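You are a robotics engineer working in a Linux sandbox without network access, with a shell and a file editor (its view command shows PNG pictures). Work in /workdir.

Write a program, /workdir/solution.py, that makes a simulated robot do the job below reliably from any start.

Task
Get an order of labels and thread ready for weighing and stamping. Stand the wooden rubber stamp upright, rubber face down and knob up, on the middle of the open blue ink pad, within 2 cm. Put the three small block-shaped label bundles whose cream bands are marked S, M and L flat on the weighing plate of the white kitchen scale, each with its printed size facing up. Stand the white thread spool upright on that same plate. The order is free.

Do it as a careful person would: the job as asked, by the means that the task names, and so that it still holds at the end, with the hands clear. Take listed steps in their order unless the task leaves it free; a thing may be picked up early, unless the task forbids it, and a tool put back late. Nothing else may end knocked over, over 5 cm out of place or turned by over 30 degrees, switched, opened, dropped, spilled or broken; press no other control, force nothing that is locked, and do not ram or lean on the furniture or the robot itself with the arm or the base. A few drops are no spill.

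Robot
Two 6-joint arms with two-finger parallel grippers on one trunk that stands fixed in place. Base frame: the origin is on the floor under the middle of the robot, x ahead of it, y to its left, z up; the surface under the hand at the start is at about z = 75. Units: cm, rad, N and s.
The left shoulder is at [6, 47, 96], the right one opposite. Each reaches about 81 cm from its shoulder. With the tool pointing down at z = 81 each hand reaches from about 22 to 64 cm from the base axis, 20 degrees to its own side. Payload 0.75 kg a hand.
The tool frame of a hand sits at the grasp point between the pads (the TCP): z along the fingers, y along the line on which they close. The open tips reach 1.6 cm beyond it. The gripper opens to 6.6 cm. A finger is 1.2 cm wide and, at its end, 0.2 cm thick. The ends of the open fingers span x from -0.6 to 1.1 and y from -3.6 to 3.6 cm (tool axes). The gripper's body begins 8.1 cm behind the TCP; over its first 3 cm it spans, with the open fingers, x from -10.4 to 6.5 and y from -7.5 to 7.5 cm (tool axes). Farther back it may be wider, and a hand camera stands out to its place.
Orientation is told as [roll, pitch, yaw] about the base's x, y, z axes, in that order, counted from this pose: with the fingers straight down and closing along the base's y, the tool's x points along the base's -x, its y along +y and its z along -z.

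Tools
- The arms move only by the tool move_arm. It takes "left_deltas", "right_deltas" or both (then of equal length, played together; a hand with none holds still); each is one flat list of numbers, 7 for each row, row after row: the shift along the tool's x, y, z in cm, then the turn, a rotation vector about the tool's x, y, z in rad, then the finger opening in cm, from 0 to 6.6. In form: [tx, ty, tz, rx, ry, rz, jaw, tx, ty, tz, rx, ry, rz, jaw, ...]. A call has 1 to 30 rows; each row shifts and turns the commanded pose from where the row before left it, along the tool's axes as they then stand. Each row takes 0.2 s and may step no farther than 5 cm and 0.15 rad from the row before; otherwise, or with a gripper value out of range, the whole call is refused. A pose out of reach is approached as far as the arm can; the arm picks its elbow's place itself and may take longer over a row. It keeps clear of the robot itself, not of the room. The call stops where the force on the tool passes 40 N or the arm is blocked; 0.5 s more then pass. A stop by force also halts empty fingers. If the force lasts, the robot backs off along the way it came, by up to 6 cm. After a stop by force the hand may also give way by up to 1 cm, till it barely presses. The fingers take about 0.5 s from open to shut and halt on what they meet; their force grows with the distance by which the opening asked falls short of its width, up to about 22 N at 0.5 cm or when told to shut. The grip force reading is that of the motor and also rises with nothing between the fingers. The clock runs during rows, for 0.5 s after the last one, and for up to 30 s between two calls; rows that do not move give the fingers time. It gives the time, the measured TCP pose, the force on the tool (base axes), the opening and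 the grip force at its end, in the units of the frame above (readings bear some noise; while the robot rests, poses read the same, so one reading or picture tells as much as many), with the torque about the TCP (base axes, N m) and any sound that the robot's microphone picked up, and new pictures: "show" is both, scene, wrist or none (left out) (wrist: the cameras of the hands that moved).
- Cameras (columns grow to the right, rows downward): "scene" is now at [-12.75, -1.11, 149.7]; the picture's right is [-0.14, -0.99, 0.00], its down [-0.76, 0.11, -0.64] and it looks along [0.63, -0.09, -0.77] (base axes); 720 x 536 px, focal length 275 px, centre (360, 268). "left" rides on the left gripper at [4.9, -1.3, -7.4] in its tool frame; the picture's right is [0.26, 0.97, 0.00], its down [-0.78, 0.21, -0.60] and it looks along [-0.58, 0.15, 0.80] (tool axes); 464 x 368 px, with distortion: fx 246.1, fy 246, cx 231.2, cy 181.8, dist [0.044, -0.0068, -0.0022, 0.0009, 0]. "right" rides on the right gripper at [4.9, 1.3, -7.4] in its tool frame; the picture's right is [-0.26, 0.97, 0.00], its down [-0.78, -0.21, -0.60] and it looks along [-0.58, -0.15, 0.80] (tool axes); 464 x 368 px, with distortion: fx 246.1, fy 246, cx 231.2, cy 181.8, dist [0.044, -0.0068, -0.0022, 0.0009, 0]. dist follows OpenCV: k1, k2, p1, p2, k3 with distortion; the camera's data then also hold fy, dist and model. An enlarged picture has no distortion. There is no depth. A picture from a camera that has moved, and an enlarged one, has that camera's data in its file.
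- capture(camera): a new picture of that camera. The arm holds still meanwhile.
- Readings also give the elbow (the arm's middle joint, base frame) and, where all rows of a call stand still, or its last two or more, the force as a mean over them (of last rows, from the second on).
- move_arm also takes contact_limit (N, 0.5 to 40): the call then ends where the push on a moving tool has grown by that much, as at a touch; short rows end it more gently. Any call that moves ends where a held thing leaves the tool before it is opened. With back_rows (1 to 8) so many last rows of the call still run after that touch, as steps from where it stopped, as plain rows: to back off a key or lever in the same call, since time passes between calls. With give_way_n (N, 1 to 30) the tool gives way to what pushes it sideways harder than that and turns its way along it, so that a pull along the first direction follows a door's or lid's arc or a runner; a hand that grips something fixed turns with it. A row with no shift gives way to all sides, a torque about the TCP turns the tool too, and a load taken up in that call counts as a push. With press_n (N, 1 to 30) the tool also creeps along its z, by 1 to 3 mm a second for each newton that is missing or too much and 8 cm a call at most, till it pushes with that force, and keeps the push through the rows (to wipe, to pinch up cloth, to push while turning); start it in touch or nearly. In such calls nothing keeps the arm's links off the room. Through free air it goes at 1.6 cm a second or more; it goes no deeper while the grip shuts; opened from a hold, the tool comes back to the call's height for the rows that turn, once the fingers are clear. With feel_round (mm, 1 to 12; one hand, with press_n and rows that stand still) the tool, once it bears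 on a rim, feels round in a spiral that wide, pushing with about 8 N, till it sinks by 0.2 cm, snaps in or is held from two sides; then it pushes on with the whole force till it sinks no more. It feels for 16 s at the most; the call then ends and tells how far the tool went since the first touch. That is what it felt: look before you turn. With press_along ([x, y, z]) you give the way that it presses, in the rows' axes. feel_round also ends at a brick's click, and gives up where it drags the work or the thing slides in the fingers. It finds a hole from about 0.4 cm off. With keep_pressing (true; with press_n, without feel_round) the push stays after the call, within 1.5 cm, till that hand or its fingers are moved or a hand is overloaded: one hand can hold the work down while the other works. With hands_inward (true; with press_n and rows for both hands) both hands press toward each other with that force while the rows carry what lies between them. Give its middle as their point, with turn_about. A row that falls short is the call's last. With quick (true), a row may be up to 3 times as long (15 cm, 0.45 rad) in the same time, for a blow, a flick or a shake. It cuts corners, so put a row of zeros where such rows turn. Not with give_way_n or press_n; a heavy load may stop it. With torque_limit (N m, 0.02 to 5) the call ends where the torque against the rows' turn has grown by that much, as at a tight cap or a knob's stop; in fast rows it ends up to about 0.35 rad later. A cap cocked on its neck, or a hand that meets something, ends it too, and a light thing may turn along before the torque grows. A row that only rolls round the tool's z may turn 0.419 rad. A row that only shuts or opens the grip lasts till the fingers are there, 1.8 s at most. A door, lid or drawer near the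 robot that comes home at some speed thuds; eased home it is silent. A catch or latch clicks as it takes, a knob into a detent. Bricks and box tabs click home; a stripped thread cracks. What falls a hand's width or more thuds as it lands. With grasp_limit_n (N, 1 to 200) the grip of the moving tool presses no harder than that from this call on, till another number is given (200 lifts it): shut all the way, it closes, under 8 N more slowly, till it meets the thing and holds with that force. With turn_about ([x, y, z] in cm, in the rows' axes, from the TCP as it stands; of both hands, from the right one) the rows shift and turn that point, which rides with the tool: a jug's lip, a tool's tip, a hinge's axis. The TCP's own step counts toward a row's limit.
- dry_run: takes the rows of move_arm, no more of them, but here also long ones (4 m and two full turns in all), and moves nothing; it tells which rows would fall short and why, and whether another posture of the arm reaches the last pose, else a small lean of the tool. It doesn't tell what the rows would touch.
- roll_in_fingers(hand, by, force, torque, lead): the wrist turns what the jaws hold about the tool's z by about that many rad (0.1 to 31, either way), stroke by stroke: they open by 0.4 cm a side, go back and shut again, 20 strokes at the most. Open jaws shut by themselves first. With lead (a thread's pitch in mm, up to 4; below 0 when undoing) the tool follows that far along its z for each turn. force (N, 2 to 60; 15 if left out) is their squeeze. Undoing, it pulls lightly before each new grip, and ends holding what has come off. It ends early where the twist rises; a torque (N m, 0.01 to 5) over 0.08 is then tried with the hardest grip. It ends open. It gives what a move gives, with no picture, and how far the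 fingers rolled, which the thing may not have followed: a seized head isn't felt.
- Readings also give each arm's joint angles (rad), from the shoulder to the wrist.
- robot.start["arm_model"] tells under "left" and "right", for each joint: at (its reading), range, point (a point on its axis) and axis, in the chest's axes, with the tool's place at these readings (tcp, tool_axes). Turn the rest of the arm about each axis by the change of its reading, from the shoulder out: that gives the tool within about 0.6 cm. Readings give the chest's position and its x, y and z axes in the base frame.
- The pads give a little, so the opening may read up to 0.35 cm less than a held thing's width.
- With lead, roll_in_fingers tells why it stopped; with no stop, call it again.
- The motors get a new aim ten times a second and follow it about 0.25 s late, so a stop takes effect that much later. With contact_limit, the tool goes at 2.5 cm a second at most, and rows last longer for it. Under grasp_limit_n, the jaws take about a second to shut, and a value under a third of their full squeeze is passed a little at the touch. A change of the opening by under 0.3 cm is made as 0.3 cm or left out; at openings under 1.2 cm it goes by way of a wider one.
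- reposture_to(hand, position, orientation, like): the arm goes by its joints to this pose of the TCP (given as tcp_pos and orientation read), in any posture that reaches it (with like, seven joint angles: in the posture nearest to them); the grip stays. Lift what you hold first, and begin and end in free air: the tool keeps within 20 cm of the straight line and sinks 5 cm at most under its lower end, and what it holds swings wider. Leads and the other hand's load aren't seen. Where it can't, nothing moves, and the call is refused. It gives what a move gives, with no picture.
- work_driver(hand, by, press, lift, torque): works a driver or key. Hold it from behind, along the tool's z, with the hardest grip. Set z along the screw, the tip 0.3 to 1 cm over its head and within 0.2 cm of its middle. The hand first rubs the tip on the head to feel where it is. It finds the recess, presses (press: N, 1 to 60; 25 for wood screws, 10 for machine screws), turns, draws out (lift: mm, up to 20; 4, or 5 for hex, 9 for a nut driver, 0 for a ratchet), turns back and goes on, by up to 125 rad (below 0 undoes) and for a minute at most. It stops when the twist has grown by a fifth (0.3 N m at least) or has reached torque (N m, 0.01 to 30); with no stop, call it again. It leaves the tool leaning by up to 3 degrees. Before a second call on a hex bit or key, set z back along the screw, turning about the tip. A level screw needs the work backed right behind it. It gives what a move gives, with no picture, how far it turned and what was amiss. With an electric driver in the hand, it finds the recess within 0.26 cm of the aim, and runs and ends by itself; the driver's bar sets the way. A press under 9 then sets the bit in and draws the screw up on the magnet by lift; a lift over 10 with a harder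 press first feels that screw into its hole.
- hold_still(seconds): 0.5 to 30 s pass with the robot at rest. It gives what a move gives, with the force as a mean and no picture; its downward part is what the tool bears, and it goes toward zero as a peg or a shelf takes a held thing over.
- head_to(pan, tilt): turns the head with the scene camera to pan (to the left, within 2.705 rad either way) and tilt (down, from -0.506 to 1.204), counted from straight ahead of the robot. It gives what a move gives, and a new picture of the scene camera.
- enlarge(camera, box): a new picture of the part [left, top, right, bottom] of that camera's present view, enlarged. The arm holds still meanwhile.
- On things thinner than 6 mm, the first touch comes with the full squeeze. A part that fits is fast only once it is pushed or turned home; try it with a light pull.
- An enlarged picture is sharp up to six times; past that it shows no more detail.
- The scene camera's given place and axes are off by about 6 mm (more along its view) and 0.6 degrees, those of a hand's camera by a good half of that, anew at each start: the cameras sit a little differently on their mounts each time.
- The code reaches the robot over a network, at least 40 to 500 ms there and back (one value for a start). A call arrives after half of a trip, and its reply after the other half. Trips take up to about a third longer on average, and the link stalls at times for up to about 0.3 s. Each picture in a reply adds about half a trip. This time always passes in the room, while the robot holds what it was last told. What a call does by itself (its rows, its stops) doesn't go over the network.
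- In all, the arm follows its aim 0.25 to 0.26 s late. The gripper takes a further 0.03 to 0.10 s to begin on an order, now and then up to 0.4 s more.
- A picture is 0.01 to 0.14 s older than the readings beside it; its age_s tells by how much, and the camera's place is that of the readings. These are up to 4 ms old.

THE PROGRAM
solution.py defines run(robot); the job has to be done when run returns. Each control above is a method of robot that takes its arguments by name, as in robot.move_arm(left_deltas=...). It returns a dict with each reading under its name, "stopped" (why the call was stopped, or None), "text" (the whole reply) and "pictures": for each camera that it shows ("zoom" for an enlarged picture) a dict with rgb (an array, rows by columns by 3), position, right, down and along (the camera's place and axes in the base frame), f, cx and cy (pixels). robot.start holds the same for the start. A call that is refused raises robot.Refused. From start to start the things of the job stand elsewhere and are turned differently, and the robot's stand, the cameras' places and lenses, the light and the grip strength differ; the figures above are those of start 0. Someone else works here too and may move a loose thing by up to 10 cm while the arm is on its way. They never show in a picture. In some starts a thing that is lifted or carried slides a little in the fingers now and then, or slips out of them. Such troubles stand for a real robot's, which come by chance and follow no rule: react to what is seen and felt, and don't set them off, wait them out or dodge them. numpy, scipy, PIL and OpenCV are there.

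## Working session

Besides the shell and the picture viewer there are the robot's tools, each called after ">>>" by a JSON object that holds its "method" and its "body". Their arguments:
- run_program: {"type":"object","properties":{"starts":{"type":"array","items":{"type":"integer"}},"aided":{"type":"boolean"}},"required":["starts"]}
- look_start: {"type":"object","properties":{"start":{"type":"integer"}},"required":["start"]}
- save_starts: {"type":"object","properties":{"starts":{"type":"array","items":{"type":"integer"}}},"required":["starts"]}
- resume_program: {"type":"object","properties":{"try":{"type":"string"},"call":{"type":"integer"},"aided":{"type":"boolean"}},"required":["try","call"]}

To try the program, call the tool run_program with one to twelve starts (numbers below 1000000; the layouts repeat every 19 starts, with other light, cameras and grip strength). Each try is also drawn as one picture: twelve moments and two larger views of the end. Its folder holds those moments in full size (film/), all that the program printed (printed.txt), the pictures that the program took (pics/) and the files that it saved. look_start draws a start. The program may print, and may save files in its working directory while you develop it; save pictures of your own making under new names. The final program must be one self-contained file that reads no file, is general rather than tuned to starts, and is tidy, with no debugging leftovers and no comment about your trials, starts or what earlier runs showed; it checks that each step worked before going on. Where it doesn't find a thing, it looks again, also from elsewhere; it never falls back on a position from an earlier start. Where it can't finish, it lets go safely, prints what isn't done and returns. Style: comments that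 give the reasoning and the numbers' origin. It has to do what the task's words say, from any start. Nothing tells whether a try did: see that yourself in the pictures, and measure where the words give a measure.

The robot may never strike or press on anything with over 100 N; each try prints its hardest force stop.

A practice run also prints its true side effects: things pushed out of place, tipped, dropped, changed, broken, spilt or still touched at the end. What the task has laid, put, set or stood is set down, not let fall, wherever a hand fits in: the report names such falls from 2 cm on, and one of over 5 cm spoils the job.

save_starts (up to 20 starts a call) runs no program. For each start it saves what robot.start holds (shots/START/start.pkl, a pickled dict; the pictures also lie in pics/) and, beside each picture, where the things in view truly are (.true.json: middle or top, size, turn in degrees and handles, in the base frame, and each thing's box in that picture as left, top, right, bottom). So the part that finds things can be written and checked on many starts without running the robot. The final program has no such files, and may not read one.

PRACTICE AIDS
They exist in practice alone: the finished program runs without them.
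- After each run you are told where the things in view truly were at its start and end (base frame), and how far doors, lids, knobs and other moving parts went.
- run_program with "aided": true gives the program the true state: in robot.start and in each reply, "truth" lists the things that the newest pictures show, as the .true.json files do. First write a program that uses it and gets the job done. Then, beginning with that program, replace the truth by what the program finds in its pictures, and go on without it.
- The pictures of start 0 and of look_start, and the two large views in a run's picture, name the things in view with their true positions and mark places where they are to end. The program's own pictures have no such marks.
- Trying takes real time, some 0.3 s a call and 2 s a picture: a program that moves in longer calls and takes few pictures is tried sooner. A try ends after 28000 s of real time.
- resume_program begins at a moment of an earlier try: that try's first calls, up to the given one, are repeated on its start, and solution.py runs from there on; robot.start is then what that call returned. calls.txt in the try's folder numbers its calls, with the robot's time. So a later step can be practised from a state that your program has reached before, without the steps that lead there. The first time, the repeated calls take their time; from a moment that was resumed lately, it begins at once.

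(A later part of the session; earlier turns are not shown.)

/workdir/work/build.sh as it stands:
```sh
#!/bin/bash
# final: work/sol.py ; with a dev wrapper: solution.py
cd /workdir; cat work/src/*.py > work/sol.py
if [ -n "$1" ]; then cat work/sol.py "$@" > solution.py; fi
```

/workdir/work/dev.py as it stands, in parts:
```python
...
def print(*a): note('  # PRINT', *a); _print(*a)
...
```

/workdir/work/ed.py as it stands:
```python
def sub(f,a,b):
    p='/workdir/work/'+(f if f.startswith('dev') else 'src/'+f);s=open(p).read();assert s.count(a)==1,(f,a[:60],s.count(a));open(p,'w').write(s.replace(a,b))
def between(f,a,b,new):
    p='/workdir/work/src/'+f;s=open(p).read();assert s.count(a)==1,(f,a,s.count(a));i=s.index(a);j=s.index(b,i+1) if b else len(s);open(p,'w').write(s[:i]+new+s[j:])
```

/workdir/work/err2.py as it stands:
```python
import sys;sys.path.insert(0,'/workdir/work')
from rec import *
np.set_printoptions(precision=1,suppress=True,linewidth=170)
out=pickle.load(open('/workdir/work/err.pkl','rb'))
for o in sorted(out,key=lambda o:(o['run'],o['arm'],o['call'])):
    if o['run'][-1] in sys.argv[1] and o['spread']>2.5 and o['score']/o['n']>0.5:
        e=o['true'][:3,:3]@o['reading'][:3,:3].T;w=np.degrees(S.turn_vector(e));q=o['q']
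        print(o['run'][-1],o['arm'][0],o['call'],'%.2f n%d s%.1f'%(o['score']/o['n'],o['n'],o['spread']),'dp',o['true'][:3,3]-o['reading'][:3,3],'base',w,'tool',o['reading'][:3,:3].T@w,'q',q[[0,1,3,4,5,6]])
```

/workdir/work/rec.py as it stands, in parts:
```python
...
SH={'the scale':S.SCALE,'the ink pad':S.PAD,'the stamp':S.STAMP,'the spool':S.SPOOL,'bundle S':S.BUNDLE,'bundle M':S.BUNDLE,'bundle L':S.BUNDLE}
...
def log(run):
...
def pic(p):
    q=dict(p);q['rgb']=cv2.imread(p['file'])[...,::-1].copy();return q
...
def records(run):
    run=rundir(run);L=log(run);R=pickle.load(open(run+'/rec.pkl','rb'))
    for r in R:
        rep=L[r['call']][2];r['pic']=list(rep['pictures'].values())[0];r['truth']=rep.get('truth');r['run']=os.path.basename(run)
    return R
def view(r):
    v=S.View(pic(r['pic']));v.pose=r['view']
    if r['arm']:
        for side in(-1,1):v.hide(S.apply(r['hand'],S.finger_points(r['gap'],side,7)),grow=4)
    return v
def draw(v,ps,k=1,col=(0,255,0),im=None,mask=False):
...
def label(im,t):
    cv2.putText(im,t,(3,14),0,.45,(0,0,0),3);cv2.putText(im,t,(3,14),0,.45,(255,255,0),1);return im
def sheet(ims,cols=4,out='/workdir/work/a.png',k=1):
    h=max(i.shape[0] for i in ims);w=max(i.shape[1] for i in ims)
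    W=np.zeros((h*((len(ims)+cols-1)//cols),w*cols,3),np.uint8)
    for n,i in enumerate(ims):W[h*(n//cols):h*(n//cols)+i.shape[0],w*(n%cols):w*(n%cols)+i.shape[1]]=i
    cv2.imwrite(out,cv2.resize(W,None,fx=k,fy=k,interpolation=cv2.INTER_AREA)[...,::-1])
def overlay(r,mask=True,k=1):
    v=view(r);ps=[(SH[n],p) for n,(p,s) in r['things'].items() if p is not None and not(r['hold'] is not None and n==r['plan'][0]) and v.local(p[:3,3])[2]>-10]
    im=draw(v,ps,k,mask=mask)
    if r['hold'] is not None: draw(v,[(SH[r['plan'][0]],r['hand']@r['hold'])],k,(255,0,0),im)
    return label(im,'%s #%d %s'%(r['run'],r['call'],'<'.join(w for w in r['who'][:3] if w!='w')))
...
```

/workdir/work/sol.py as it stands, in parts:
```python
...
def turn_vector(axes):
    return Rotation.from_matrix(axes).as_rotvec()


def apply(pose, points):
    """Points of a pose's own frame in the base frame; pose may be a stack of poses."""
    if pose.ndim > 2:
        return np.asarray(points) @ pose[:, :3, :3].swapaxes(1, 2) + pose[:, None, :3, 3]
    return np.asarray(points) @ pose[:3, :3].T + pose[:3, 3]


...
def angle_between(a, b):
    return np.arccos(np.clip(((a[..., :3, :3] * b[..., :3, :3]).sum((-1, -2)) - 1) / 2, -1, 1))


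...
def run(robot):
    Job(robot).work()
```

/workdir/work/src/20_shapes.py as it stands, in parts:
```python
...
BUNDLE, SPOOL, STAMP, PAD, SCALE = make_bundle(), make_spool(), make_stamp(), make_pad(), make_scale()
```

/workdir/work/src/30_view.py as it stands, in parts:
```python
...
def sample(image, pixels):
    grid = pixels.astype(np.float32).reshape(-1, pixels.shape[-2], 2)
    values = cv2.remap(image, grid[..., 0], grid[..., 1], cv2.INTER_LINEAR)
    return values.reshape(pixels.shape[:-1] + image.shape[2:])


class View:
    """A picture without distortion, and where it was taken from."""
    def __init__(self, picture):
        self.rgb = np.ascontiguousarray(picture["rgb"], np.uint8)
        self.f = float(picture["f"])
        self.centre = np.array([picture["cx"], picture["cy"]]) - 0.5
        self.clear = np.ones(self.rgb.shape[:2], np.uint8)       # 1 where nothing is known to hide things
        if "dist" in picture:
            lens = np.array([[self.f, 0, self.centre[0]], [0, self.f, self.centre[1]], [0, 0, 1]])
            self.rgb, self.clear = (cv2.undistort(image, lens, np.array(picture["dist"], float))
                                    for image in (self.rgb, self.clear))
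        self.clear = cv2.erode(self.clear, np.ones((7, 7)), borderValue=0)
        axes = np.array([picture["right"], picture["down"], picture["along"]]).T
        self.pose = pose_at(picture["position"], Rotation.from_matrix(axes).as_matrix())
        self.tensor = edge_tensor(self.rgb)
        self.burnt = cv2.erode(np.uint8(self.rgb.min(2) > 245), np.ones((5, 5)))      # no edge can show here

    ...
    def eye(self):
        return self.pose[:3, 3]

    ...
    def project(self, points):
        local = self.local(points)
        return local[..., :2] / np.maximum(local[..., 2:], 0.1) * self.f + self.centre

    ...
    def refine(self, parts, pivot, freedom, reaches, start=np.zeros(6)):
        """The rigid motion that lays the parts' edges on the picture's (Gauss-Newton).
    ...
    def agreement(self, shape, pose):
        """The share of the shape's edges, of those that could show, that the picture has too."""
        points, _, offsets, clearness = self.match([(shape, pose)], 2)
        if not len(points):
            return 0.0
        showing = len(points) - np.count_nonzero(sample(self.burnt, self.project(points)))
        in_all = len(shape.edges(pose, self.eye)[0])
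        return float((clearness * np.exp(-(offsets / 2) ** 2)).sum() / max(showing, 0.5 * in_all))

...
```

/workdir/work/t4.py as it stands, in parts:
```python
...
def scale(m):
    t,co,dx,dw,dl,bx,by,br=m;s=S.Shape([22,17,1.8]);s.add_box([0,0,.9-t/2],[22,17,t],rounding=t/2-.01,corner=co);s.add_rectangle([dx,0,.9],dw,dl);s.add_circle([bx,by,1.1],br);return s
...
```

>>> {"method": "run_program", "body": {"starts": [1,3,8,9,10,11,12,14], "aided": true}}

```text
start 1: the program ran to its end; ended at 322 s after 181 calls; force stops 0; side effects: none; picture: runs/013_start1/film.png
truly, at the start (base frame, cm): rubber stamp middle [49.9, 3.7, 78.9], turned 0.0 degrees; ink pad middle [42.1, 20.6, 75.6], turned -5.0 degrees; label bundle middle [40.6, -28.9, 75.7], turned -113.0 degrees; kitchen scale pan top [50.8, -10.0, 76.8], turned -90.0 degrees; label bundle middle [35.0, -23.4, 75.7], turned -97.0 degrees; label bundle middle [52.7, -35.7, 75.7], turned 71.0 degrees; thread spool middle [51.8, 9.3, 77.1], turned 3.0 degrees; kitchen scale tare button middle [40.4, -15.5, 76.9], slid to -0.0 (shut 0.0, open 0.2); kitchen scale middle [49.0, -10.0, 75.9], turned -90.0 degrees; size label middle [63.1, -22.5, 74.9], turned 26.0 degrees; size label middle [63.7, -19.5, 74.9], turned 19.0 degrees; size label middle [63.6, -25.4, 74.9], turned 21.0 degrees; size label middle [63.1, -28.5, 74.9], turned -16.0 degrees; size label middle [63.2, -31.5, 74.9], turned 0.0 degrees; size label middle [63.8, -34.5, 74.9], turned 20.0 degrees; size label middle [67.6, -22.4, 74.9], turned -32.0 degrees
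truly, at the end (base frame, cm): rubber stamp middle [42.3, 21.1, 80.0], turned -12.0 degrees; ink pad middle [42.1, 20.6, 75.6], turned -5.0 degrees; label bundle middle [43.4, -13.8, 77.5], turned -91.0 degrees; kitchen scale pan top [50.8, -10.0, 76.8], turned -90.0 degrees; label bundle middle [49.7, -13.7, 77.5], turned -32.0 degrees; label bundle middle [43.4, -5.8, 77.5], turned 89.0 degrees; thread spool middle [49.4, -6.2, 78.9], turned -42.0 degrees; kitchen scale tare button middle [40.4, -15.5, 76.9], slid to -0.0 (shut 0.0, open 0.2)
truly, parts that move: kitchen scale tare button slides from 0 (shut) to 2 (open) mm: -0 at the start, -0 to -0 on the way, -0 at the end
trouble: bundle M is not where it was
done

start 3: the program ran to its end; ended at 250 s after 173 calls; force stops 0; side effects: none; picture: runs/013_start3/film.png
truly, at the start (base frame, cm): rubber stamp middle [43.8, 16.8, 78.9], turned 0.0 degrees; ink pad middle [45.0, 39.9, 75.6], turned -65.0 degrees; label bundle middle [33.3, -18.9, 75.7], turned 101.0 degrees; kitchen scale pan top [45.8, 0.0, 76.8], turned -90.0 degrees; label bundle middle [40.2, -16.6, 75.7], turned -149.0 degrees; label bundle middle [44.6, -22.4, 75.7], turned -151.0 degrees; thread spool middle [31.5, 11.8, 77.1], turned -167.0 degrees; kitchen scale tare button middle [35.4, -5.5, 76.9], slid to -0.0 (shut 0.0, open 0.2); kitchen scale middle [44.0, 0.0, 75.9], turned -90.0 degrees; size label middle [58.1, -12.5, 74.9], turned 26.0 degrees; size label middle [58.7, -9.5, 74.9], turned 19.0 degrees; size label middle [58.6, -15.4, 74.9], turned 21.0 degrees; size label middle [58.1, -18.5, 74.9], turned -16.0 degrees
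truly, at the end (base frame, cm): rubber stamp middle [45.6, 40.9, 80.0], turned -51.0 degrees; ink pad middle [45.0, 39.9, 75.6], turned -65.0 degrees; label bundle middle [41.6, -4.0, 77.5], turned 91.0 degrees; kitchen scale pan top [45.8, 0.0, 76.8], turned -90.0 degrees; label bundle middle [47.8, -4.1, 77.5], turned -135.0 degrees; label bundle middle [41.7, 2.0, 77.5], turned -90.0 degrees; thread spool middle [47.8, 3.7, 78.9], turned 164.0 degrees; pen middle [63.7, 43.0, 75.3], turned 14.0 degrees
truly, parts that move: kitchen scale tare button slides from 0 (shut) to 2 (open) mm: -0 at the start, -0 to -0 on the way, -0 at the end
done

start 8: the program ran to its end; ended at 465 s after 362 calls; force stops 0; side effects: none; picture: runs/013_start8/film.png
truly, at the start (base frame, cm): rubber stamp middle [37.3, 15.6, 78.9], turned 0.0 degrees; ink pad middle [35.5, 29.0, 75.6], turned 160.0 degrees; label bundle middle [44.2, -29.6, 75.7], turned 155.0 degrees; kitchen scale pan top [40.8, -10.0, 76.8], turned -90.0 degrees; label bundle middle [27.2, -29.1, 75.7], turned -11.0 degrees; label bundle middle [27.9, -35.1, 75.7], turned -126.0 degrees; thread spool middle [24.5, 20.5, 77.1], turned 163.0 degrees; kitchen scale tare button middle [30.4, -15.5, 76.9], slid to -0.0 (shut 0.0, open 0.2); kitchen scale middle [39.0, -10.0, 75.9], turned -90.0 degrees; size label middle [53.1, -22.5, 74.9], turned 26.0 degrees; size label middle [53.7, -19.5, 74.9], turned 19.0 degrees; size label middle [53.6, -25.4, 74.9], turned 21.0 degrees; size label middle [53.1, -28.5, 74.9], turned -16.0 degrees; size label middle [53.2, -31.5, 74.9], turned 0.0 degrees; size label middle [57.6, -22.4, 74.9], turned -32.0 degrees; size label middle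 [58.0, -19.5, 74.9], turned -20.0 degrees
truly, at the end (base frame, cm): rubber stamp middle [37.3, 15.6, 78.9], turned 0.0 degrees; ink pad middle [35.5, 29.0, 75.6], turned 160.0 degrees; label bundle middle [44.2, -29.6, 75.7], turned 155.0 degrees; kitchen scale pan top [40.8, -10.0, 76.8], turned -90.0 degrees; label bundle middle [27.2, -29.1, 75.7], turned -11.0 degrees; label bundle middle [27.9, -35.1, 75.7], turned -126.0 degrees; thread spool middle [24.5, 20.5, 77.1], turned 163.0 degrees; size label middle [53.8, -34.5, 74.9], turned 20.0 degrees; size label middle [53.2, -31.5, 74.9], turned 0.0 degrees; kitchen scale tare button middle [30.4, -15.5, 76.9], slid to -0.0 (shut 0.0, open 0.2); size label middle [57.7, -34.5, 74.9], turned -21.0 degrees; pen middle [58.7, 33.0, 75.3], turned 14.0 degrees; size label middle [57.2, -31.5, 74.9], turned -34.0 degrees; pink rag middle [52.0, 70.7, 75.2], its own corners [[48.3, 75.8, 75.0], [47.9, 65.6, 75.1], [51.8, 63.6, 75.4], [58.6, 75.8, 75.4]], 75% lying open; marker middle [60.6, 29.5, 75.9], turned -70.0 degrees; size label middle [61.3, -34.5, 74.9], turned -8.0 degrees
truly, parts that move: kitchen scale tare button slides from 0 (shut) to 2 (open) mm: -0 at the start, -0 to -0 on the way, -0 at the end
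trouble: the left camera does not make out the fingers
trouble: the left camera does not make out the fingers
trouble: the left camera does not make out the fingers
trouble: the left camera does not make out the fingers
trouble: the left camera does not make out the fingers
trouble: the left camera does not make out the fingers
trouble: the left camera does not make out the fingers
trouble: the left camera does not make out the fingers
trouble: the left camera does not make out the fingers
trouble: the left camera does not make out the fingers
trouble: the left camera does not make out the fingers
trouble: the left camera does not make out the fingers
trouble: the left camera does not make out the fingers
trouble: the left camera does not make out the fingers
trouble: the left camera does not make out the fingers
trouble: the left camera does not make out the fingers
not done: bundle S, bundle M, bundle L, the stamp, the spool

start 9: the program ran to its end; ended at 370 s after 227 calls; force stops 0; side effects: none; picture: runs/013_start9/film.png
truly, at the start (base frame, cm): rubber stamp middle [52.7, 8.2, 78.9], turned 0.0 degrees; ink pad middle [47.7, 20.5, 75.6], turned -34.0 degrees; label bundle middle [54.0, -36.7, 75.7], turned 119.0 degrees; kitchen scale pan top [50.8, -10.0, 76.8], turned -90.0 degrees; label bundle middle [41.0, -33.1, 75.7], turned 106.0 degrees; label bundle middle [50.0, -30.7, 75.7], turned 154.0 degrees; thread spool middle [42.5, 2.4, 77.1], turned 172.0 degrees; kitchen scale tare button middle [40.4, -15.5, 76.9], slid to -0.0 (shut 0.0, open 0.2); kitchen scale middle [49.0, -10.0, 75.9], turned -90.0 degrees; size label middle [63.1, -28.5, 74.9], turned -16.0 degrees; size label middle [63.2, -31.5, 74.9],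 turned 0.0 degrees; size label middle [63.6, -25.4, 74.9], turned 21.0 degrees; size label middle [63.1, -22.5, 74.9], turned 26.0 degrees; size label middle [63.8, -34.5, 74.9], turned 20.0 degrees; size label middle [63.7, -19.5, 74.9], turned 19.0 degrees; size label middle [67.2, -31.5, 74.9], turned -34.0 degrees
truly, at the end (base frame, cm): rubber stamp middle [48.0, 20.8, 80.0], turned -23.0 degrees; ink pad middle [47.7, 20.5, 75.6], turned -34.0 degrees; label bundle middle [47.2, -13.9, 77.5], turned 90.0 degrees; kitchen scale pan top [50.8, -10.0, 76.8], turned -90.0 degrees; label bundle middle [47.1, -6.5, 77.5], turned 90.0 degrees; label bundle middle [52.8, -14.1, 77.5], turned -165.0 degrees; thread spool middle [53.6, -5.9, 78.9], turned 127.0 degrees; kitchen scale tare button middle [40.4, -15.5, 76.9], slid to -0.0 (shut 0.0, open 0.2)
truly, parts that move: kitchen scale tare button slides from 0 (shut) to 2 (open) mm: -0 at the start, -0 to -0 on the way, -0 at the end
trouble: bundle S is not where it was
done

start 10: the program ran to its end; ended at 259 s after 171 calls; force stops 0; side effects: none; picture: runs/013_start10/film.png
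truly, at the start (base frame, cm): rubber stamp middle [50.2, 20.8, 78.9], turned 0.0 degrees; ink pad middle [32.6, 19.7, 75.6], turned 22.0 degrees; label bundle middle [45.4, -20.0, 75.7], turned -97.0 degrees; kitchen scale pan top [45.8, -5.0, 76.8], turned -90.0 degrees; label bundle middle [36.4, -24.3, 75.7], turned -27.0 degrees; label bundle middle [28.3, -27.9, 75.7], turned -143.0 degrees; thread spool middle [30.8, 10.7, 77.1], turned -102.0 degrees; kitchen scale tare button middle [35.4, -10.5, 76.9], slid to -0.0 (shut 0.0, open 0.2); kitchen scale middle [44.0, -5.0, 75.9], turned -90.0 degrees; size label middle [58.1, -17.4, 74.9], turned 26.0 degrees; size label middle [58.7, -14.5, 74.9], turned 19.0 degrees; size label middle [58.6, -20.4, 74.9], turned 21.0 degrees; size label middle [58.1, -23.5, 74.9], turned -16.0 degrees; size label middle [58.2, -26.5, 74.9], turned 0.0 degrees; size label middle [58.8, -29.5, 74.9], turned 20.0 degrees; size label middle [62.6, -17.4, 74.9], turned -32.0 degrees
truly, at the end (base frame, cm): rubber stamp middle [32.4, 19.6, 80.0], turned 19.0 degrees; ink pad middle [32.6, 19.7, 75.6], turned 21.0 degrees; label bundle middle [41.9, -8.8, 77.5], turned -90.0 degrees; kitchen scale pan top [45.8, -5.0, 76.8], turned -90.0 degrees; label bundle middle [47.7, -8.8, 77.5], turned 30.0 degrees; label bundle middle [42.0, -0.8, 77.5], turned 90.0 degrees; thread spool middle [50.0, -0.6, 78.9], turned -118.0 degrees; kitchen scale tare button middle [35.4, -10.5, 76.9], slid to -0.0 (shut 0.0, open 0.2); pen middle [63.7, 38.0, 75.3], turned 14.0 degrees
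truly, parts that move: kitchen scale tare button slides from 0 (shut) to 2 (open) mm: -0 at the start, -0 to -0 on the way, -0 at the end
done

start 11: the program ran to its end; ended at 271 s after 174 calls; force stops 0; side effects: none; picture: runs/013_start11/film.png
truly, at the start (base frame, cm): rubber stamp middle [44.7, 14.2, 78.9], turned 0.0 degrees; ink pad middle [44.4, 32.4, 75.6], turned -6.0 degrees; label bundle middle [37.7, -32.6, 75.7], turned -12.0 degrees; kitchen scale pan top [40.8, -5.0, 76.8], turned -90.0 degrees; label bundle middle [32.0, -21.3, 75.7], turned 107.0 degrees; label bundle middle [43.4, -19.4, 75.7], turned -74.0 degrees; thread spool middle [23.0, 20.2, 77.1], turned 128.0 degrees; kitchen scale tare button middle [30.4, -10.5, 76.9], slid to -0.0 (shut 0.0, open 0.2); kitchen scale middle [39.0, -5.0, 75.9], turned -90.0 degrees; size label middle [53.1, -17.5, 74.9], turned 26.0 degrees; size label middle [53.7, -14.5, 74.9], turned 19.0 degrees; size label middle [53.6, -20.4, 74.9], turned 21.0 degrees; size label middle [53.1, -23.5, 74.9], turned -16.0 degrees; size label middle [53.2, -26.5, 74.9], turned 0.0 degrees; size label middle [53.8, -29.5, 74.9], turned 20.0 degrees; size label middle [57.6, -17.4, 74.9], turned -32.0 degrees
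truly, at the end (base frame, cm): rubber stamp middle [44.5, 32.5, 80.0], turned 6.0 degrees; ink pad middle [44.4, 32.4, 75.6], turned -6.0 degrees; label bundle middle [37.1, -8.8, 77.5], turned 89.0 degrees; kitchen scale pan top [40.8, -5.0, 76.8], turned -90.0 degrees; label bundle middle [44.9, -8.9, 77.5], turned 89.0 degrees; label bundle middle [37.3, -0.6, 77.5], turned -91.0 degrees; thread spool middle [45.6, -1.3, 78.9], turned -173.0 degrees; pen middle [58.7, 38.0, 75.3], turned 14.0 degrees; kitchen scale tare button middle [30.4, -10.5, 76.9], slid to -0.0 (shut 0.0, open 0.2); marker middle [60.6, 34.5, 75.9], turned -70.0 degrees; S and M label tub middle [66.2, 46.5, 79.0], turned -93.0 degrees; notebook middle [58.5, 27.3, 75.4], turned -158.0 degrees; size label middle [53.6, -20.4, 74.9], turned 21.0 degrees
truly, parts that move: kitchen scale tare button slides from 0 (shut) to 2 (open) mm: -0 at the start, -0 to -0 on the way, -0 at the end
done

start 12: the program ran to its end; ended at 282 s after 183 calls; force stops 0; side effects: none; picture: runs/013_start12/film.png
truly, at the start (base frame, cm): rubber stamp middle [48.7, 2.9, 78.9], turned 0.0 degrees; ink pad middle [37.2, 18.4, 75.6], turned -80.0 degrees; label bundle middle [46.4, -34.8, 75.7], turned 128.0 degrees; kitchen scale pan top [45.8, -10.0, 76.8], turned -90.0 degrees; label bundle middle [39.9, -25.4, 75.7], turned 119.0 degrees; label bundle middle [34.3, -23.4, 75.7], turned 85.0 degrees; thread spool middle [27.8, 9.1, 77.1], turned -90.0 degrees; kitchen scale tare button middle [35.4, -15.5, 76.9], slid to -0.0 (shut 0.0, open 0.2); kitchen scale middle [44.0, -10.0, 75.9], turned -90.0 degrees; size label middle [58.1, -22.5, 74.9], turned 26.0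 degrees; size label middle [58.7, -19.5, 74.9], turned 19.0 degrees; size label middle [58.6, -25.4, 74.9], turned 21.0 degrees; size label middle [58.1, -28.5, 74.9], turned -16.0 degrees; size label middle [58.2, -31.5, 74.9], turned 0.0 degrees; pink rag middle [57.0, 70.7, 75.2], its own corners [[53.3, 75.8, 75.0], [52.9, 65.6, 75.1], [56.8, 63.6, 75.4], [63.6, 75.8, 75.4]], 75% lying open; size label middle [58.8, -34.5, 74.9], turned 20.0 degrees
truly, at the end (base frame, cm): rubber stamp middle [37.5, 18.1, 80.0], turned -71.0 degrees; ink pad middle [37.2, 18.4, 75.6], turned -80.0 degrees; label bundle middle [43.4, -14.0, 77.5], turned 166.0 degrees; kitchen scale pan top [45.8, -10.0, 76.8], turned -90.0 degrees; label bundle middle [41.9, -5.6, 77.5], turned 90.0 degrees; label bundle middle [49.8, -11.7, 77.5], turned 60.0 degrees; thread spool middle [49.6, -5.6, 78.9], turned -119.0 degrees; kitchen scale tare button middle [35.4, -15.5, 76.9], slid to -0.0 (shut 0.0, open 0.2); size label middle [58.8, -34.5, 74.9], turned 20.0 degrees; size label middle [58.2, -31.5, 74.9], turned 0.0 degrees; size label middle [62.7, -34.5, 74.9], turned -21.0 degrees
truly, parts that move: kitchen scale tare button slides from 0 (shut) to 2 (open) mm: -0 at the start, -0 to -0 on the way, -0 at the end
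trouble: the left camera does not make out the fingers
trouble: the left camera does not make out the fingers
trouble: the left camera does not make out the fingers
done

start 14: the program ran to its end; ended at 278 s after 173 calls; force stops 0; side effects: none; picture: runs/013_start14/film.png
truly, at the start (base frame, cm): rubber stamp middle [43.9, 7.9, 78.9], turned 0.0 degrees; ink pad middle [45.9, 20.1, 75.6], turned -96.0 degrees; label bundle middle [47.2, -26.5, 75.7], turned 169.0 degrees; kitchen scale pan top [45.8, -10.0, 76.8], turned -90.0 degrees; label bundle middle [32.9, -24.9, 75.7], turned -72.0 degrees; label bundle middle [35.1, -35.0, 75.7], turned -46.0 degrees; thread spool middle [28.3, -0.8, 77.1], turned 93.0 degrees; size label middle [58.2, -31.5, 74.9], turned 0.0 degrees; size label middle [58.1, -28.5, 74.9], turned -16.0 degrees; size label middle [58.8, -34.5, 74.9], turned 20.0 degrees; kitchen scale tare button middle [35.4, -15.5, 76.9], slid to -0.0 (shut 0.0, open 0.2); size label middle [58.6, -25.4, 74.9], turned 21.0 degrees; size label middle [62.2, -31.5, 74.9], turned -34.0 degrees; size label middle [62.7, -34.5, 74.9], turned -21.0 degrees; size label middle [62.6, -28.6, 74.9], turned 1.0 degrees; sorting tray middle [62.5, -27.0, 75.3], turned -90.0 degrees
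truly, at the end (base frame, cm): rubber stamp middle [45.9, 19.7, 80.0], turned 77.0 degrees; ink pad middle [45.9, 20.1, 75.6], turned -96.0 degrees; label bundle middle [43.8, -14.0, 77.5], turned 180.0 degrees; kitchen scale pan top [45.8, -10.0, 76.8], turned -90.0 degrees; label bundle middle [42.0, -5.6, 77.5], turned -90.0 degrees; label bundle middle [49.8, -13.8, 77.5], turned -90.0 degrees; thread spool middle [50.1, -6.0, 78.9], turned 61.0 degrees; kitchen scale tare button middle [35.4, -15.5, 76.9], slid to -0.0 (shut 0.0, open 0.2); size label middle [62.7, -34.5, 74.9], turned -21.0 degrees; size label middle [58.6, -25.4, 74.9], turned 21.0 degrees; pen middle [63.7, 33.0, 75.3], turned 14.0 degrees
truly, parts that move: kitchen scale tare button slides from 0 (shut) to 2 (open) mm: -0 at the start, -0 to -0 on the way, -0 at the end
trouble: the spool is not where it was
done
```

```bash
cd /workdir && for s in 1 8; do grep "#" runs/013_start$s/log.txt | head -24 | cut -c1-170; echo; done; grep -h "head shift\|calib " runs/013_start*/log.txt
```

```text
  # close scale ['0.99 [ 50.74 -10.36  75.9 ] yaw 180 up [-0.  0.  1.]']
  # head shift [ 1.13 -0.18 -1.3 ]
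  # close pad ['0.86 [43.92 20.1  75.58] yaw 175 up [-0. -0.  1.]']
  # close stamp ['0.76 [51.77  3.35 78.9 ] yaw 180 up [-0. -0.  1.]']
  # close spool ['0.75 [53.56  8.89 77.15] yaw 0 up [ 0. -0.  1.]']
  # close bundle ['0.70 [ 36.81 -23.64  75.68] yaw 83 up [-0. -0.  1.]']
  # close bundle ['0.74 [ 42.48 -29.19  75.68] yaw 66 up [-0. -0.  1.]']
  # close bundle ['0.74 [ 54.71 -36.12  75.68] yaw 70 up [-0. -0.  1.]']
  # SURVEY missing [] cpu 15
  # PLAN bundle S right e 0.5 lean 0 w 2.24 from [ 42.48 -29.19  75.68] yaw 66 up [-0. -0.  1.] to [ 44.92 -14.33  77.48] yaw 90 up [-0.  0.  1.] the scale
  # calib right offset [ 1.46 -0.37 -0.15] tilt [ 2.49  2.27 -2.8 ] mount [-0.12  0.22  0.44]
  # locate bundle 0.71 d [-0.31 -0.13 -0.03] ang 1.0
  # align [-0.31 -0.13 -0.03] local [0.31 0.13 0.03]
  # locate bundle 0.66 d [-0.15  0.25 -0.05] ang 0.5
  # align [-0.15  0.25 -0.05] local [ 0.46 -0.12  0.08]
  # align [0.36 0.12 0.  ] local [ 0.1  -0.24  0.08]
  # close bundle ['0.75 [ 45.21 -14.07  77.48] yaw 89 up [-0. -0.  1.]']
  # locate bundle 0.75 d [ 0.23  0.05 -0.  ] ang 1.5
  # SURVEY missing [] cpu 18
  # PLAN bundle M right e 2.7 lean 6 w 2.24 from [ 36.81 -23.64  75.68] yaw 83 up [-0. -0.  1.] to [ 50.92 -14.36  77.48] yaw 30 up [-0.  0.  1.] the scale
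  # locate bundle 0.69 d [-0.09 -0.4  -0.04] ang 1.2
  # align [-0.09 -0.4  -0.04] local [0.19 0.16 0.12]
  # locate bundle 0.15 d [-1.01 -1.97 -0.01] ang 4.8
  # PRINT trouble: bundle M is not where it was

  # close scale ['0.93 [39.58 -9.48 75.9 ] yaw 180 up [-0. -0.  1.]']
  # head shift [ 0.16 -0.03 -0.21]
  # close pad ['0.89 [36.32 29.51 75.58] yaw 160 up [0. 0. 1.]']
  # close stamp ['0.77 [38.1  16.09 78.9 ] yaw -178 up [-0. -0.  1.]']
  # close spool ['0.77 [25.23 20.98 77.15] yaw -0 up [-0.  0.  1.]']
  # close bundle ['0.76 [ 28.46 -34.45  75.68] yaw 54 up [-0. -0.  1.]']
  # close bundle ['0.70 [ 43.35 -28.3   77.4 ] yaw -147 up [-1.  0.  0.]']
  # close bundle ['0.65 [ 27.77 -28.46  75.68] yaw 169 up [-0.  0.  1.]']
  # close bundle ['0.42 [30.2  -8.88 77.48] yaw 90 up [ 0. -0.  1.]']
  # close bundle ['0.35 [ 59.58 -17.96  75.68] yaw 5 up [ 0. -0.  1.]']
  # close bundle ['0.32 [ 60.14 -17.99  75.68] yaw 7 up [-0.  0.  1.]']
  # close bundle ['0.70 [ 43.35 -28.3   77.4 ] yaw -146 up [-1.  0.  0.]']
  # close bundle ['0.31 [ 60.44 -17.95  75.68] yaw 7 up [0. 0. 1.]']
  # close bundle ['0.32 [ 52.5  -28.37  75.68] yaw 90 up [0. 0. 1.]']
  # close bundle ['0.70 [ 43.35 -28.3   77.4 ] yaw -144 up [-1.  0.  0.]']
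  # close bundle ['0.43 [57.03 28.3  76.12] yaw 19 up [-0.  1. -0.]']
  # close bundle ['0.32 [ 52.5  -28.37  75.68] yaw 90 up [0. 0. 1.]']
  # close bundle ['0.31 [ 60.39 -17.95  75.68] yaw 7 up [-0.  0.  1.]']
  # close bundle ['0.42 [57.04 28.3  76.12] yaw 19 up [-0.  1. -0.]']
  # close bundle ['0.39 [66.01 11.87 75.68] yaw 85 up [ 0. -0.  1.]']
  # PRINT trouble: the left camera does not make out the fingers
  # close bundle ['0.70 [ 43.35 -28.3   77.4 ] yaw -142 up [-1.  0.  0.]']
  # close bundle ['0.41 [30.2  -8.88 77.48] yaw 90 up [ 0. -0.  1.]']
  # close bundle ['0.27 [ 58.91 -18.05  75.68] yaw 9 up [0. 0. 1.]']

  # head shift [ 1.13 -0.18 -1.3 ]
  # calib right offset [ 1.46 -0.37 -0.15] tilt [ 2.49  2.27 -2.8 ] mount [-0.12  0.22  0.44]
  # calib left offset [ 1.67 -0.61 -0.17] tilt [-1.39  0.05  2.07] mount [0.17 0.15 0.06]
  # head shift [-0.69  0.08  0.9 ]
  # calib right offset [-0.72 -1.11  0.1 ] tilt [ 0.14 -0.26  1.01] mount [ 0.2  -0.09 -0.3 ]
  # calib left offset [-0.53 -2.29 -0.22] tilt [-4.61  0.3   0.21] mount [-0.01 -0.17 -0.23]
  # head shift [ 0.49 -0.05 -0.69]
  # calib right offset [ 1.15 -0.13  0.26] tilt [ 1.93  1.38 -3.71] mount [-0.3  -0.33  0.56]
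  # calib left offset [ 1.35 -0.57 -0.14] tilt [-2.39 -0.6   3.89] mount [-0.07 -0.07 -0.02]
  # head shift [-0.25  0.04  0.32]
  # calib right offset [0.02 0.98 0.01] tilt [ 0.38 -1.23  1.01] mount [-0.25 -0.17  0.24]
  # calib left offset [ 0.25  0.34 -0.18] tilt [-0.26 -0.51  1.37] mount [-0.39 -0.28  0.28]
  # head shift [ 0.39 -0.06 -0.49]
  # calib right offset [-0.33  0.85  0.14] tilt [ 1.83  0.76 -0.98] mount [ 0.54  0.22 -0.69]
  # calib left offset [-0.03  0.38  0.17] tilt [-3.46  1.22  1.59] mount [-0.08  0.37  0.12]
  # head shift [ 0.8   0.01 -1.01]
  # calib right offset [ 1.64  0.24 -0.07] tilt [-3.16  0.83  3.26] mount [-0.13  0.13  0.12]
  # calib left offset [1.69 0.15 0.02] tilt [ 2.15 -2.06 -4.62] mount [ 0.23 -0.25 -0.42]
  # head shift [ 0.16 -0.03 -0.21]
  # head shift [ 0.08 -0.01 -0.1 ]
  # calib right offset [0.15 0.21 0.11] tilt [-0.36  1.39 -2.69] mount [-0.14 -0.23 -0.12]
  # calib left offset [ 0.04  0.62 -0.  ] tilt [0.5  0.96 0.72] mount [-0.18  0.1   0.49]
```

```bash
cd /workdir && python3 - <<'EOF'
import sys;sys.path.insert(0,'work')
from rec import *
ims=[]
for run in('013_start1','013_start8'):
    R=records(run)
    ims+=[cv2.resize(overlay(r,False),(464,345)) for r in R[:3]]+[overlay([r for r in R if r['arm']][0],False) if run[-1]=='1' else S.View(pic([p for n,k,r in log(run) for c,p in r['pictures'].items() if c=='left'][1])).rgb]
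sheet(ims,4,k=.85)
EOF
```

```text
(no output)
```

View /workdir/work/a.png

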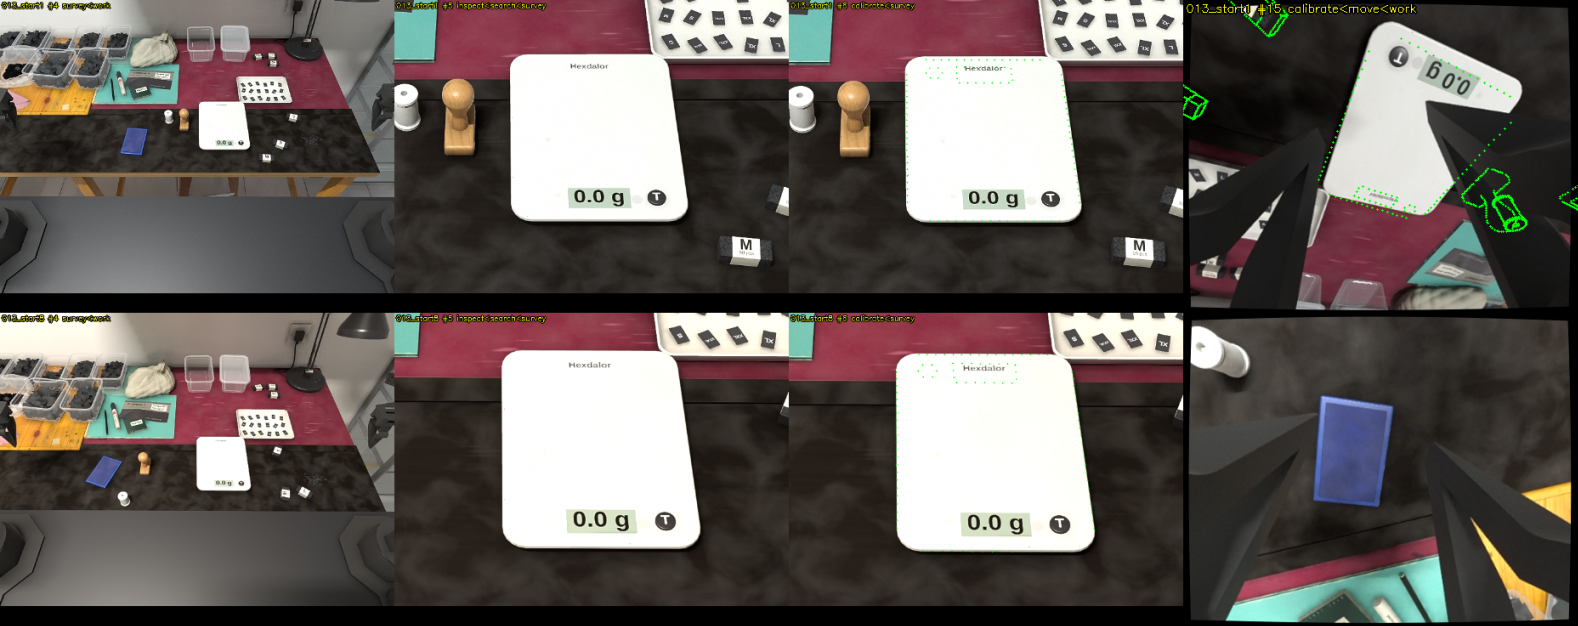

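```bash
cd /workdir && grep -A48 "PLAN the stamp" runs/013_start3/log.txt | cut -c1-150; OMP_NUM_THREADS=1 python3 work/err.py '013_start[13]*' && sed -i "s/if o\['run'\]\[-1\] in sys.argv\[1\] and/if o['arm'][0] in sys.argv[1] and/;s/print(o\['run'\]\[-1\],/print(o['run'][9:],/;s/,'tool',o\['reading'\]\[:3,:3\].T@w//" work/err2.py && python3 work/err2.py l
```

```text
  # PLAN the stamp left e 0.5 lean 0 w 3.2 from [45.22 17.39 78.9 ] yaw -178 up [-0. -0.  1.] to [46.53 40.59 79.85] yaw 125 up [ 0. -0.  1.] the ink 
104 157s l calibrate<move n14 p [37.11  8.97 90.46] F [-11.  14.  -2.] gap 5.02 0.0 
105 158s l calibrate n1 p [37.22  8.85 90.5 ] F [-11.  16.  -3.] gap 5.02 0.1 
  # calib left offset [1.69 0.15 0.02] tilt [ 2.15 -2.06 -4.62] mount [ 0.23 -0.25 -0.42]
106 162s l settle<take n9 p [43.78 17.13 91.34] F [ 6. -5. -5.] gap 6.61 0.1 
107 163s l settle<take n1 p [43.94 17.25 92.96] F [ 13. -11.  -2.] gap 6.61 0.0 
108 164s l look n1 p [43.98 17.3  92.98] F [10. -8. -3.] gap 6.61 0.1 
  # locate stamp 0.74 d [-0.03 -0.39  0.12] ang 2.6
  # align [-0.03 -0.39  0.12] local [ 0.03  0.39 -0.12]
109 166s l settle<take n5 p [44.15 16.81 87.94] F [ 3. -1.  6.] gap 6.61 0.0 
110 167s l settle<take n2 p [43.76 16.91 86.06] F [ 3. -0.  7.] gap 6.61 0.1 
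111 167s l look n1 p [43.75 16.92 85.96] F [ 2. -1.  5.] gap 6.61 0.1 
  # locate stamp 0.76 d [0.1  0.13 0.24] ang 0.4
  # align [0.1  0.13 0.24] local [-0.06  0.26 -0.36]
112 169s l settle<take n5 p [43.99 16.72 82.06] F [ 3. -2.  6.] gap 6.61 0.1 
113 170s l settle<take n1 p [43.86 16.99 81.62] F [ 5. -4.  4.] gap 6.61 0.1 
114 170s l settle<take n1 p [43.83 17.04 81.6 ] F [-6.  3. -0.] gap 6.61 0.0 
115 171s l settle<take n1 p [43.81 17.2  81.61] F [-6.  5. -1.] gap 6.61 0.1 
116 172s l settle<take n1 p [43.87 17.17 81.69] F [-8.  6. -3.] gap 6.61 0.1 
117 173s l settle<take n1 p [43.92 17.17 81.72] F [-4.  3. -1.] gap 6.61 0.0 
118 174s l settle<take n1 p [44.14 16.94 81.98] F [-6.  6. -4.] gap 6.61 0.1 
119 176s l set_jaw<take n2 p [44.18 16.76 82.01] F [ 2. -1. -0.] gap 3.0 15.8 
120 177s l wind_up<move n1 p [44.34 16.58 83.15] F [ 8. -7. -6.] gap 3.0 16.0 
121 178s l carry<deliver n1 p [44.35 16.57 83.71] F [ 3. -3. -8.] gap 3.0 16.0 
122 179s l carry<deliver n4 p [44.54 20.08 84.03] F [ 15. -10.  -4.] gap 3.0 15.8 
123 180s l carry<deliver n4 p [44.59 24.3  83.92] F [15. -8. -4.] gap 3.0 15.9 
124 182s l carry<deliver n4 p [44.85 28.06 83.85] F [15. -7. -4.] gap 3.0 15.6 
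125 182s l carry<deliver n1 p [44.85 28.11 84.51] F [ 9. -5. -7.] gap 3.0 15.3 
126 184s l carry<deliver n4 p [45.1  31.9  84.81] F [14. -6. -6.] gap 3.0 15.5 
127 185s l carry<deliver n4 p [44.96 35.82 84.73] F [16. -4. -4.] gap 2.96 14.9 
128 187s l carry<deliver n4 p [45.26 39.74 84.61] F [16. -3. -4.] gap 2.96 14.5 
129 enlarge scene close_up<w<has_moved
130 188s l look n1 p [45.26 39.78 84.61] F [14. -3. -3.] gap 2.96 14.5 
  # align [-0.07  0.17 -0.  ] local [ 0.01  0.09 -0.36]
131 189s l settle<deliver n2 p [45.29 39.85 84.37] F [ 9. -2.  1.] gap 2.96 14.7 
132 189s l settle<deliver n1 p [45.32 39.88 84.25] F [4. 0. 4.] gap 2.96 14.6 
133 190s l settle<deliver n1 p [45.2  39.99 83.75] F [-6.  2.  2.] gap 2.96 15.1 
134 197s l touch_down<deliver n30 p [45.16 40.04 83.27] F [-4.  2.  6.] gap 2.96 15.0 
135 199s l touch_down<deliver n8 p [45.16 40.04 83.26] F [-4.  2.  6.] gap 2.96 15.0 
136 200s l set_jaw<let_go n2 p [45.11 40.03 83.16] F [0. 1. 4.] gap 6.57 0.0 
137 201s l wind_up<let_go n1 p [45.17 39.96 83.58] F [15. -2. -3.] gap 6.57 0.1 
138 202s l settle<let_go n4 p [44.88 39.98 87.25] F [-1.  0. -9.] gap 6.57 0.0 
139 203s l settle<park n2 p [45.01 39.96 90.33] F [-1. -1. -9.] gap 6.57 0.0 
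140 206s l park<park_all n10 p [ 26.54  46.63 100.89] F [12.  0.  2.] gap 6.57 0.1 
141 enlarge scene close_up<w<survey
142 enlarge scene close_up<w<inspect
  # close pad ['0.73 [46.54 40.58 75.58] yaw 115 up [ 0. -0.  1.]']
  # locate pad 0.73 d [ 0.   -0.02 -0.  ] ang 0.1
143 enlarge scene close_up<w<inspect
1 l 122 0.65 n601 s4.4 dp [ 0.  -0.   0.2] base [-1.6  0.8  1.9] q [ 0.7  0.6  1.3  0.2  1.  -0.5]
1 l 124 0.60 n442 s4.6 dp [0.1 0.  0.2] base [-1.6  1.   1.9] q [ 0.7  0.7  1.2  0.2  0.9 -0.5]
1 l 140 0.62 n234 s3.6 dp [0.1 0.1 0.2] base [-1.2  0.1  2.6] q [ 0.5  0.4  1.9  0.5  0.7 -1.2]
10 l 111 0.66 n89 s2.6 dp [-0.4 -0.8  0.2] base [-3.1 -3.8  1.4] q [ 0.5  0.5  1.3 -0.1  1.3 -0.2]
11 l 111 0.70 n160 s2.8 dp [ 0.5  1.2 -0.3] base [-6.7  2.1  3.7] q [ 0.4  0.5  1.5 -0.   1.6  0. ]
11 l 116 0.65 n100 s2.8 dp [-0.1  0.   0.1] base [-2.   0.3  3.9] q [ 0.7  0.6  1.4 -0.   1.1 -0.2]
12 l 155 0.61 n385 s4.4 dp [-0.   0.1  0. ] base [ 0.1 -0.8  2. ] q [0.6 0.6 1.3 0.5 1.  2. ]
12 l 158 0.59 n340 s4.3 dp [ 0.  -0.2  0.1] base [ 0.6 -1.2  1.6] q [0.6 0.8 1.2 0.5 1.  2. ]
14 l 105 0.75 n153 s2.9 dp [ 0.3 -0.3  0.3] base [-2.7  2.2  1.2] q [0.6 0.6 1.3 0.1 1.5 0.5]
14 l 108 0.57 n456 s3.3 dp [-0.3  0.   0.1] base [-2.6  0.7  0.9] q [ 0.8  0.5  1.3 -0.   1.2 -0.3]
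14 l 111 0.50 n433 s2.8 dp [-0.2  0.1  0.2] base [-2.6  0.8  1.2] q [ 0.8  0.6  1.3  0.   1.  -0.3]
3 l 105 0.54 n565 s3.5 dp [ 0.3 -0.4 -0.1] base [ 2.1 -2.6 -4.4] q [ 0.9  0.5  1.3 -0.   1.3  0. ]
3 l 145 0.58 n333 s6.8 dp [ 0.4 -0.6 -0.4] base [ 2.4 -3.7 -5.5] q [ 1.   0.2  1.9 -0.1  0.9  0.9]
```

```bash
cd /workdir && python3 - <<'EOF'
import sys;sys.path.insert(0,'work')
from rec import *
ims=[]
for s in (3,9,10,11,12,14):
    R=[r for r in records('013_start%d'%s) if r['hold'] is not None]
    ims+=[overlay(r,False)[:300,60:404] for r in R[-3:]]
sheet(ims,6,k=.8)
EOF
```

```text
(no output)
```

View /workdir/work/a.png

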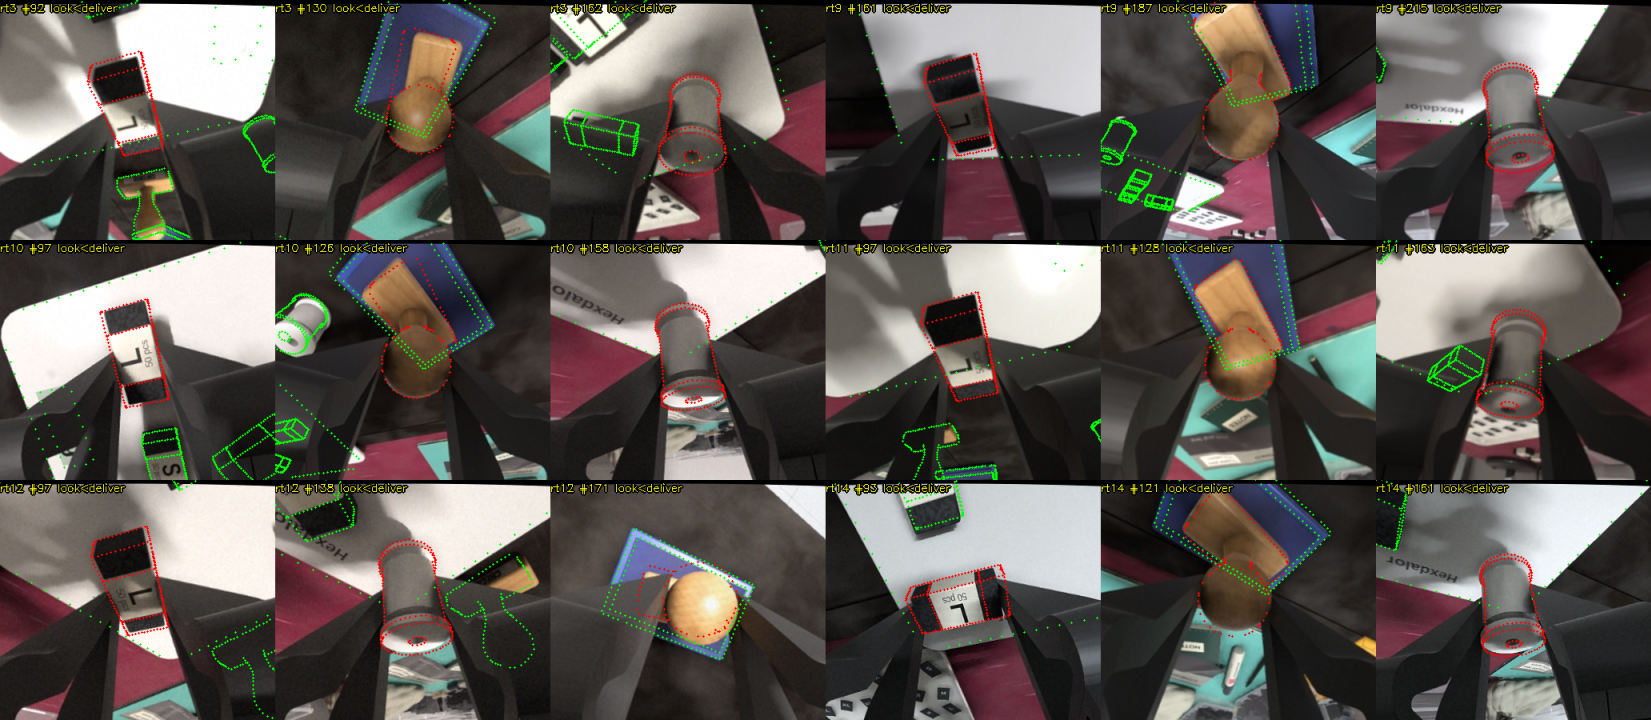

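```bash
cd /workdir && cat > /tmp/e2.py <<'EOF'
import sys;sys.path.insert(0,'/workdir/work')
from ed import *
sub('30_view.py','''        showing = len(points) - np.count_nonzero(sample(self.burnt, self.project(points)))
''','''        # Where the picture is burnt out, the white spool's edges are lost against the white scale.
        showing = len(points) - (shape is SPOOL) * np.count_nonzero(sample(self.burnt, self.project(points)))
''')
sub('30_view.py',"np.ones((5, 5)))      # no edge can show here","np.ones((5, 5)))")
EOF
python3 /tmp/e2.py; work/build.sh work/dev.py; cat > work/inhand.py <<'EOF'
import sys;sys.path.insert(0,'/workdir/work')
from rec import *
np.set_printoptions(precision=1,suppress=True,linewidth=170)
ims=[]
for run in sorted(glob.glob('/workdir/runs/'+sys.argv[1])):
    for r in records(run):
        if r['hold'] is None or r['gap']<.6: continue
        v=view(r);sh=SH[r['plan'][0]];p=r['hand']@r['hold'];pivot=S.apply(r['hand'],[S.PAD_X,0,0.6])
        a0=v.agreement(sh,p)
        ms=[v.refine([(sh,p)],pivot,[.3,.3,.3,.15,.15,.15],(14,10,6,4,3,2),np.r_[0,0,0,w]) for w in np.vstack([0*S.Z,.2*np.eye(3),-.2*np.eye(3)])]
        m=max(ms,key=lambda m:v.agreement(sh,m@p)-.3*S.angle_between(m,np.eye(4)));a1=v.agreement(sh,m@p)
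        R=r['hand'][:3,:3];w=np.degrees(R.T@S.turn_vector(m[:3,:3]));d=R.T@(S.apply(m,pivot)-pivot)
        if a1-a0>float(sys.argv[2]) or a1<.45:
            print(r['run'],r['call'],r['plan'][0],'%.2f %.2f'%(a0,a1),'w',w,'d',d)
            ims.append(label(draw(v,[(sh,p)],1,(255,0,0),draw(v,[(sh,m@p)]))[:300,60:404].copy(),'%s %d'%(r['run'][4:],r['call'])))
sheet(ims,6,k=.75)
EOF
python3 work/inhand.py '0[01][73]_start*[0-9]' .12 2>&1 | tail -40
```

```text
Traceback (most recent call last):
  File "/workdir/work/inhand.py", line 6, in <module>
    for r in records(run):
             ~~~~~~~^^^^^
  File "/workdir/work/rec.py", line 29, in records
    run=rundir(run);L=log(run);R=pickle.load(open(run+'/rec.pkl','rb'))
                      ~~~^^^^^
  File "/workdir/work/rec.py", line 12, in log
    for name,kw,r in L[1:]:
        ^^^^^^^^^
ValueError: too many values to unpack (expected 3)
```

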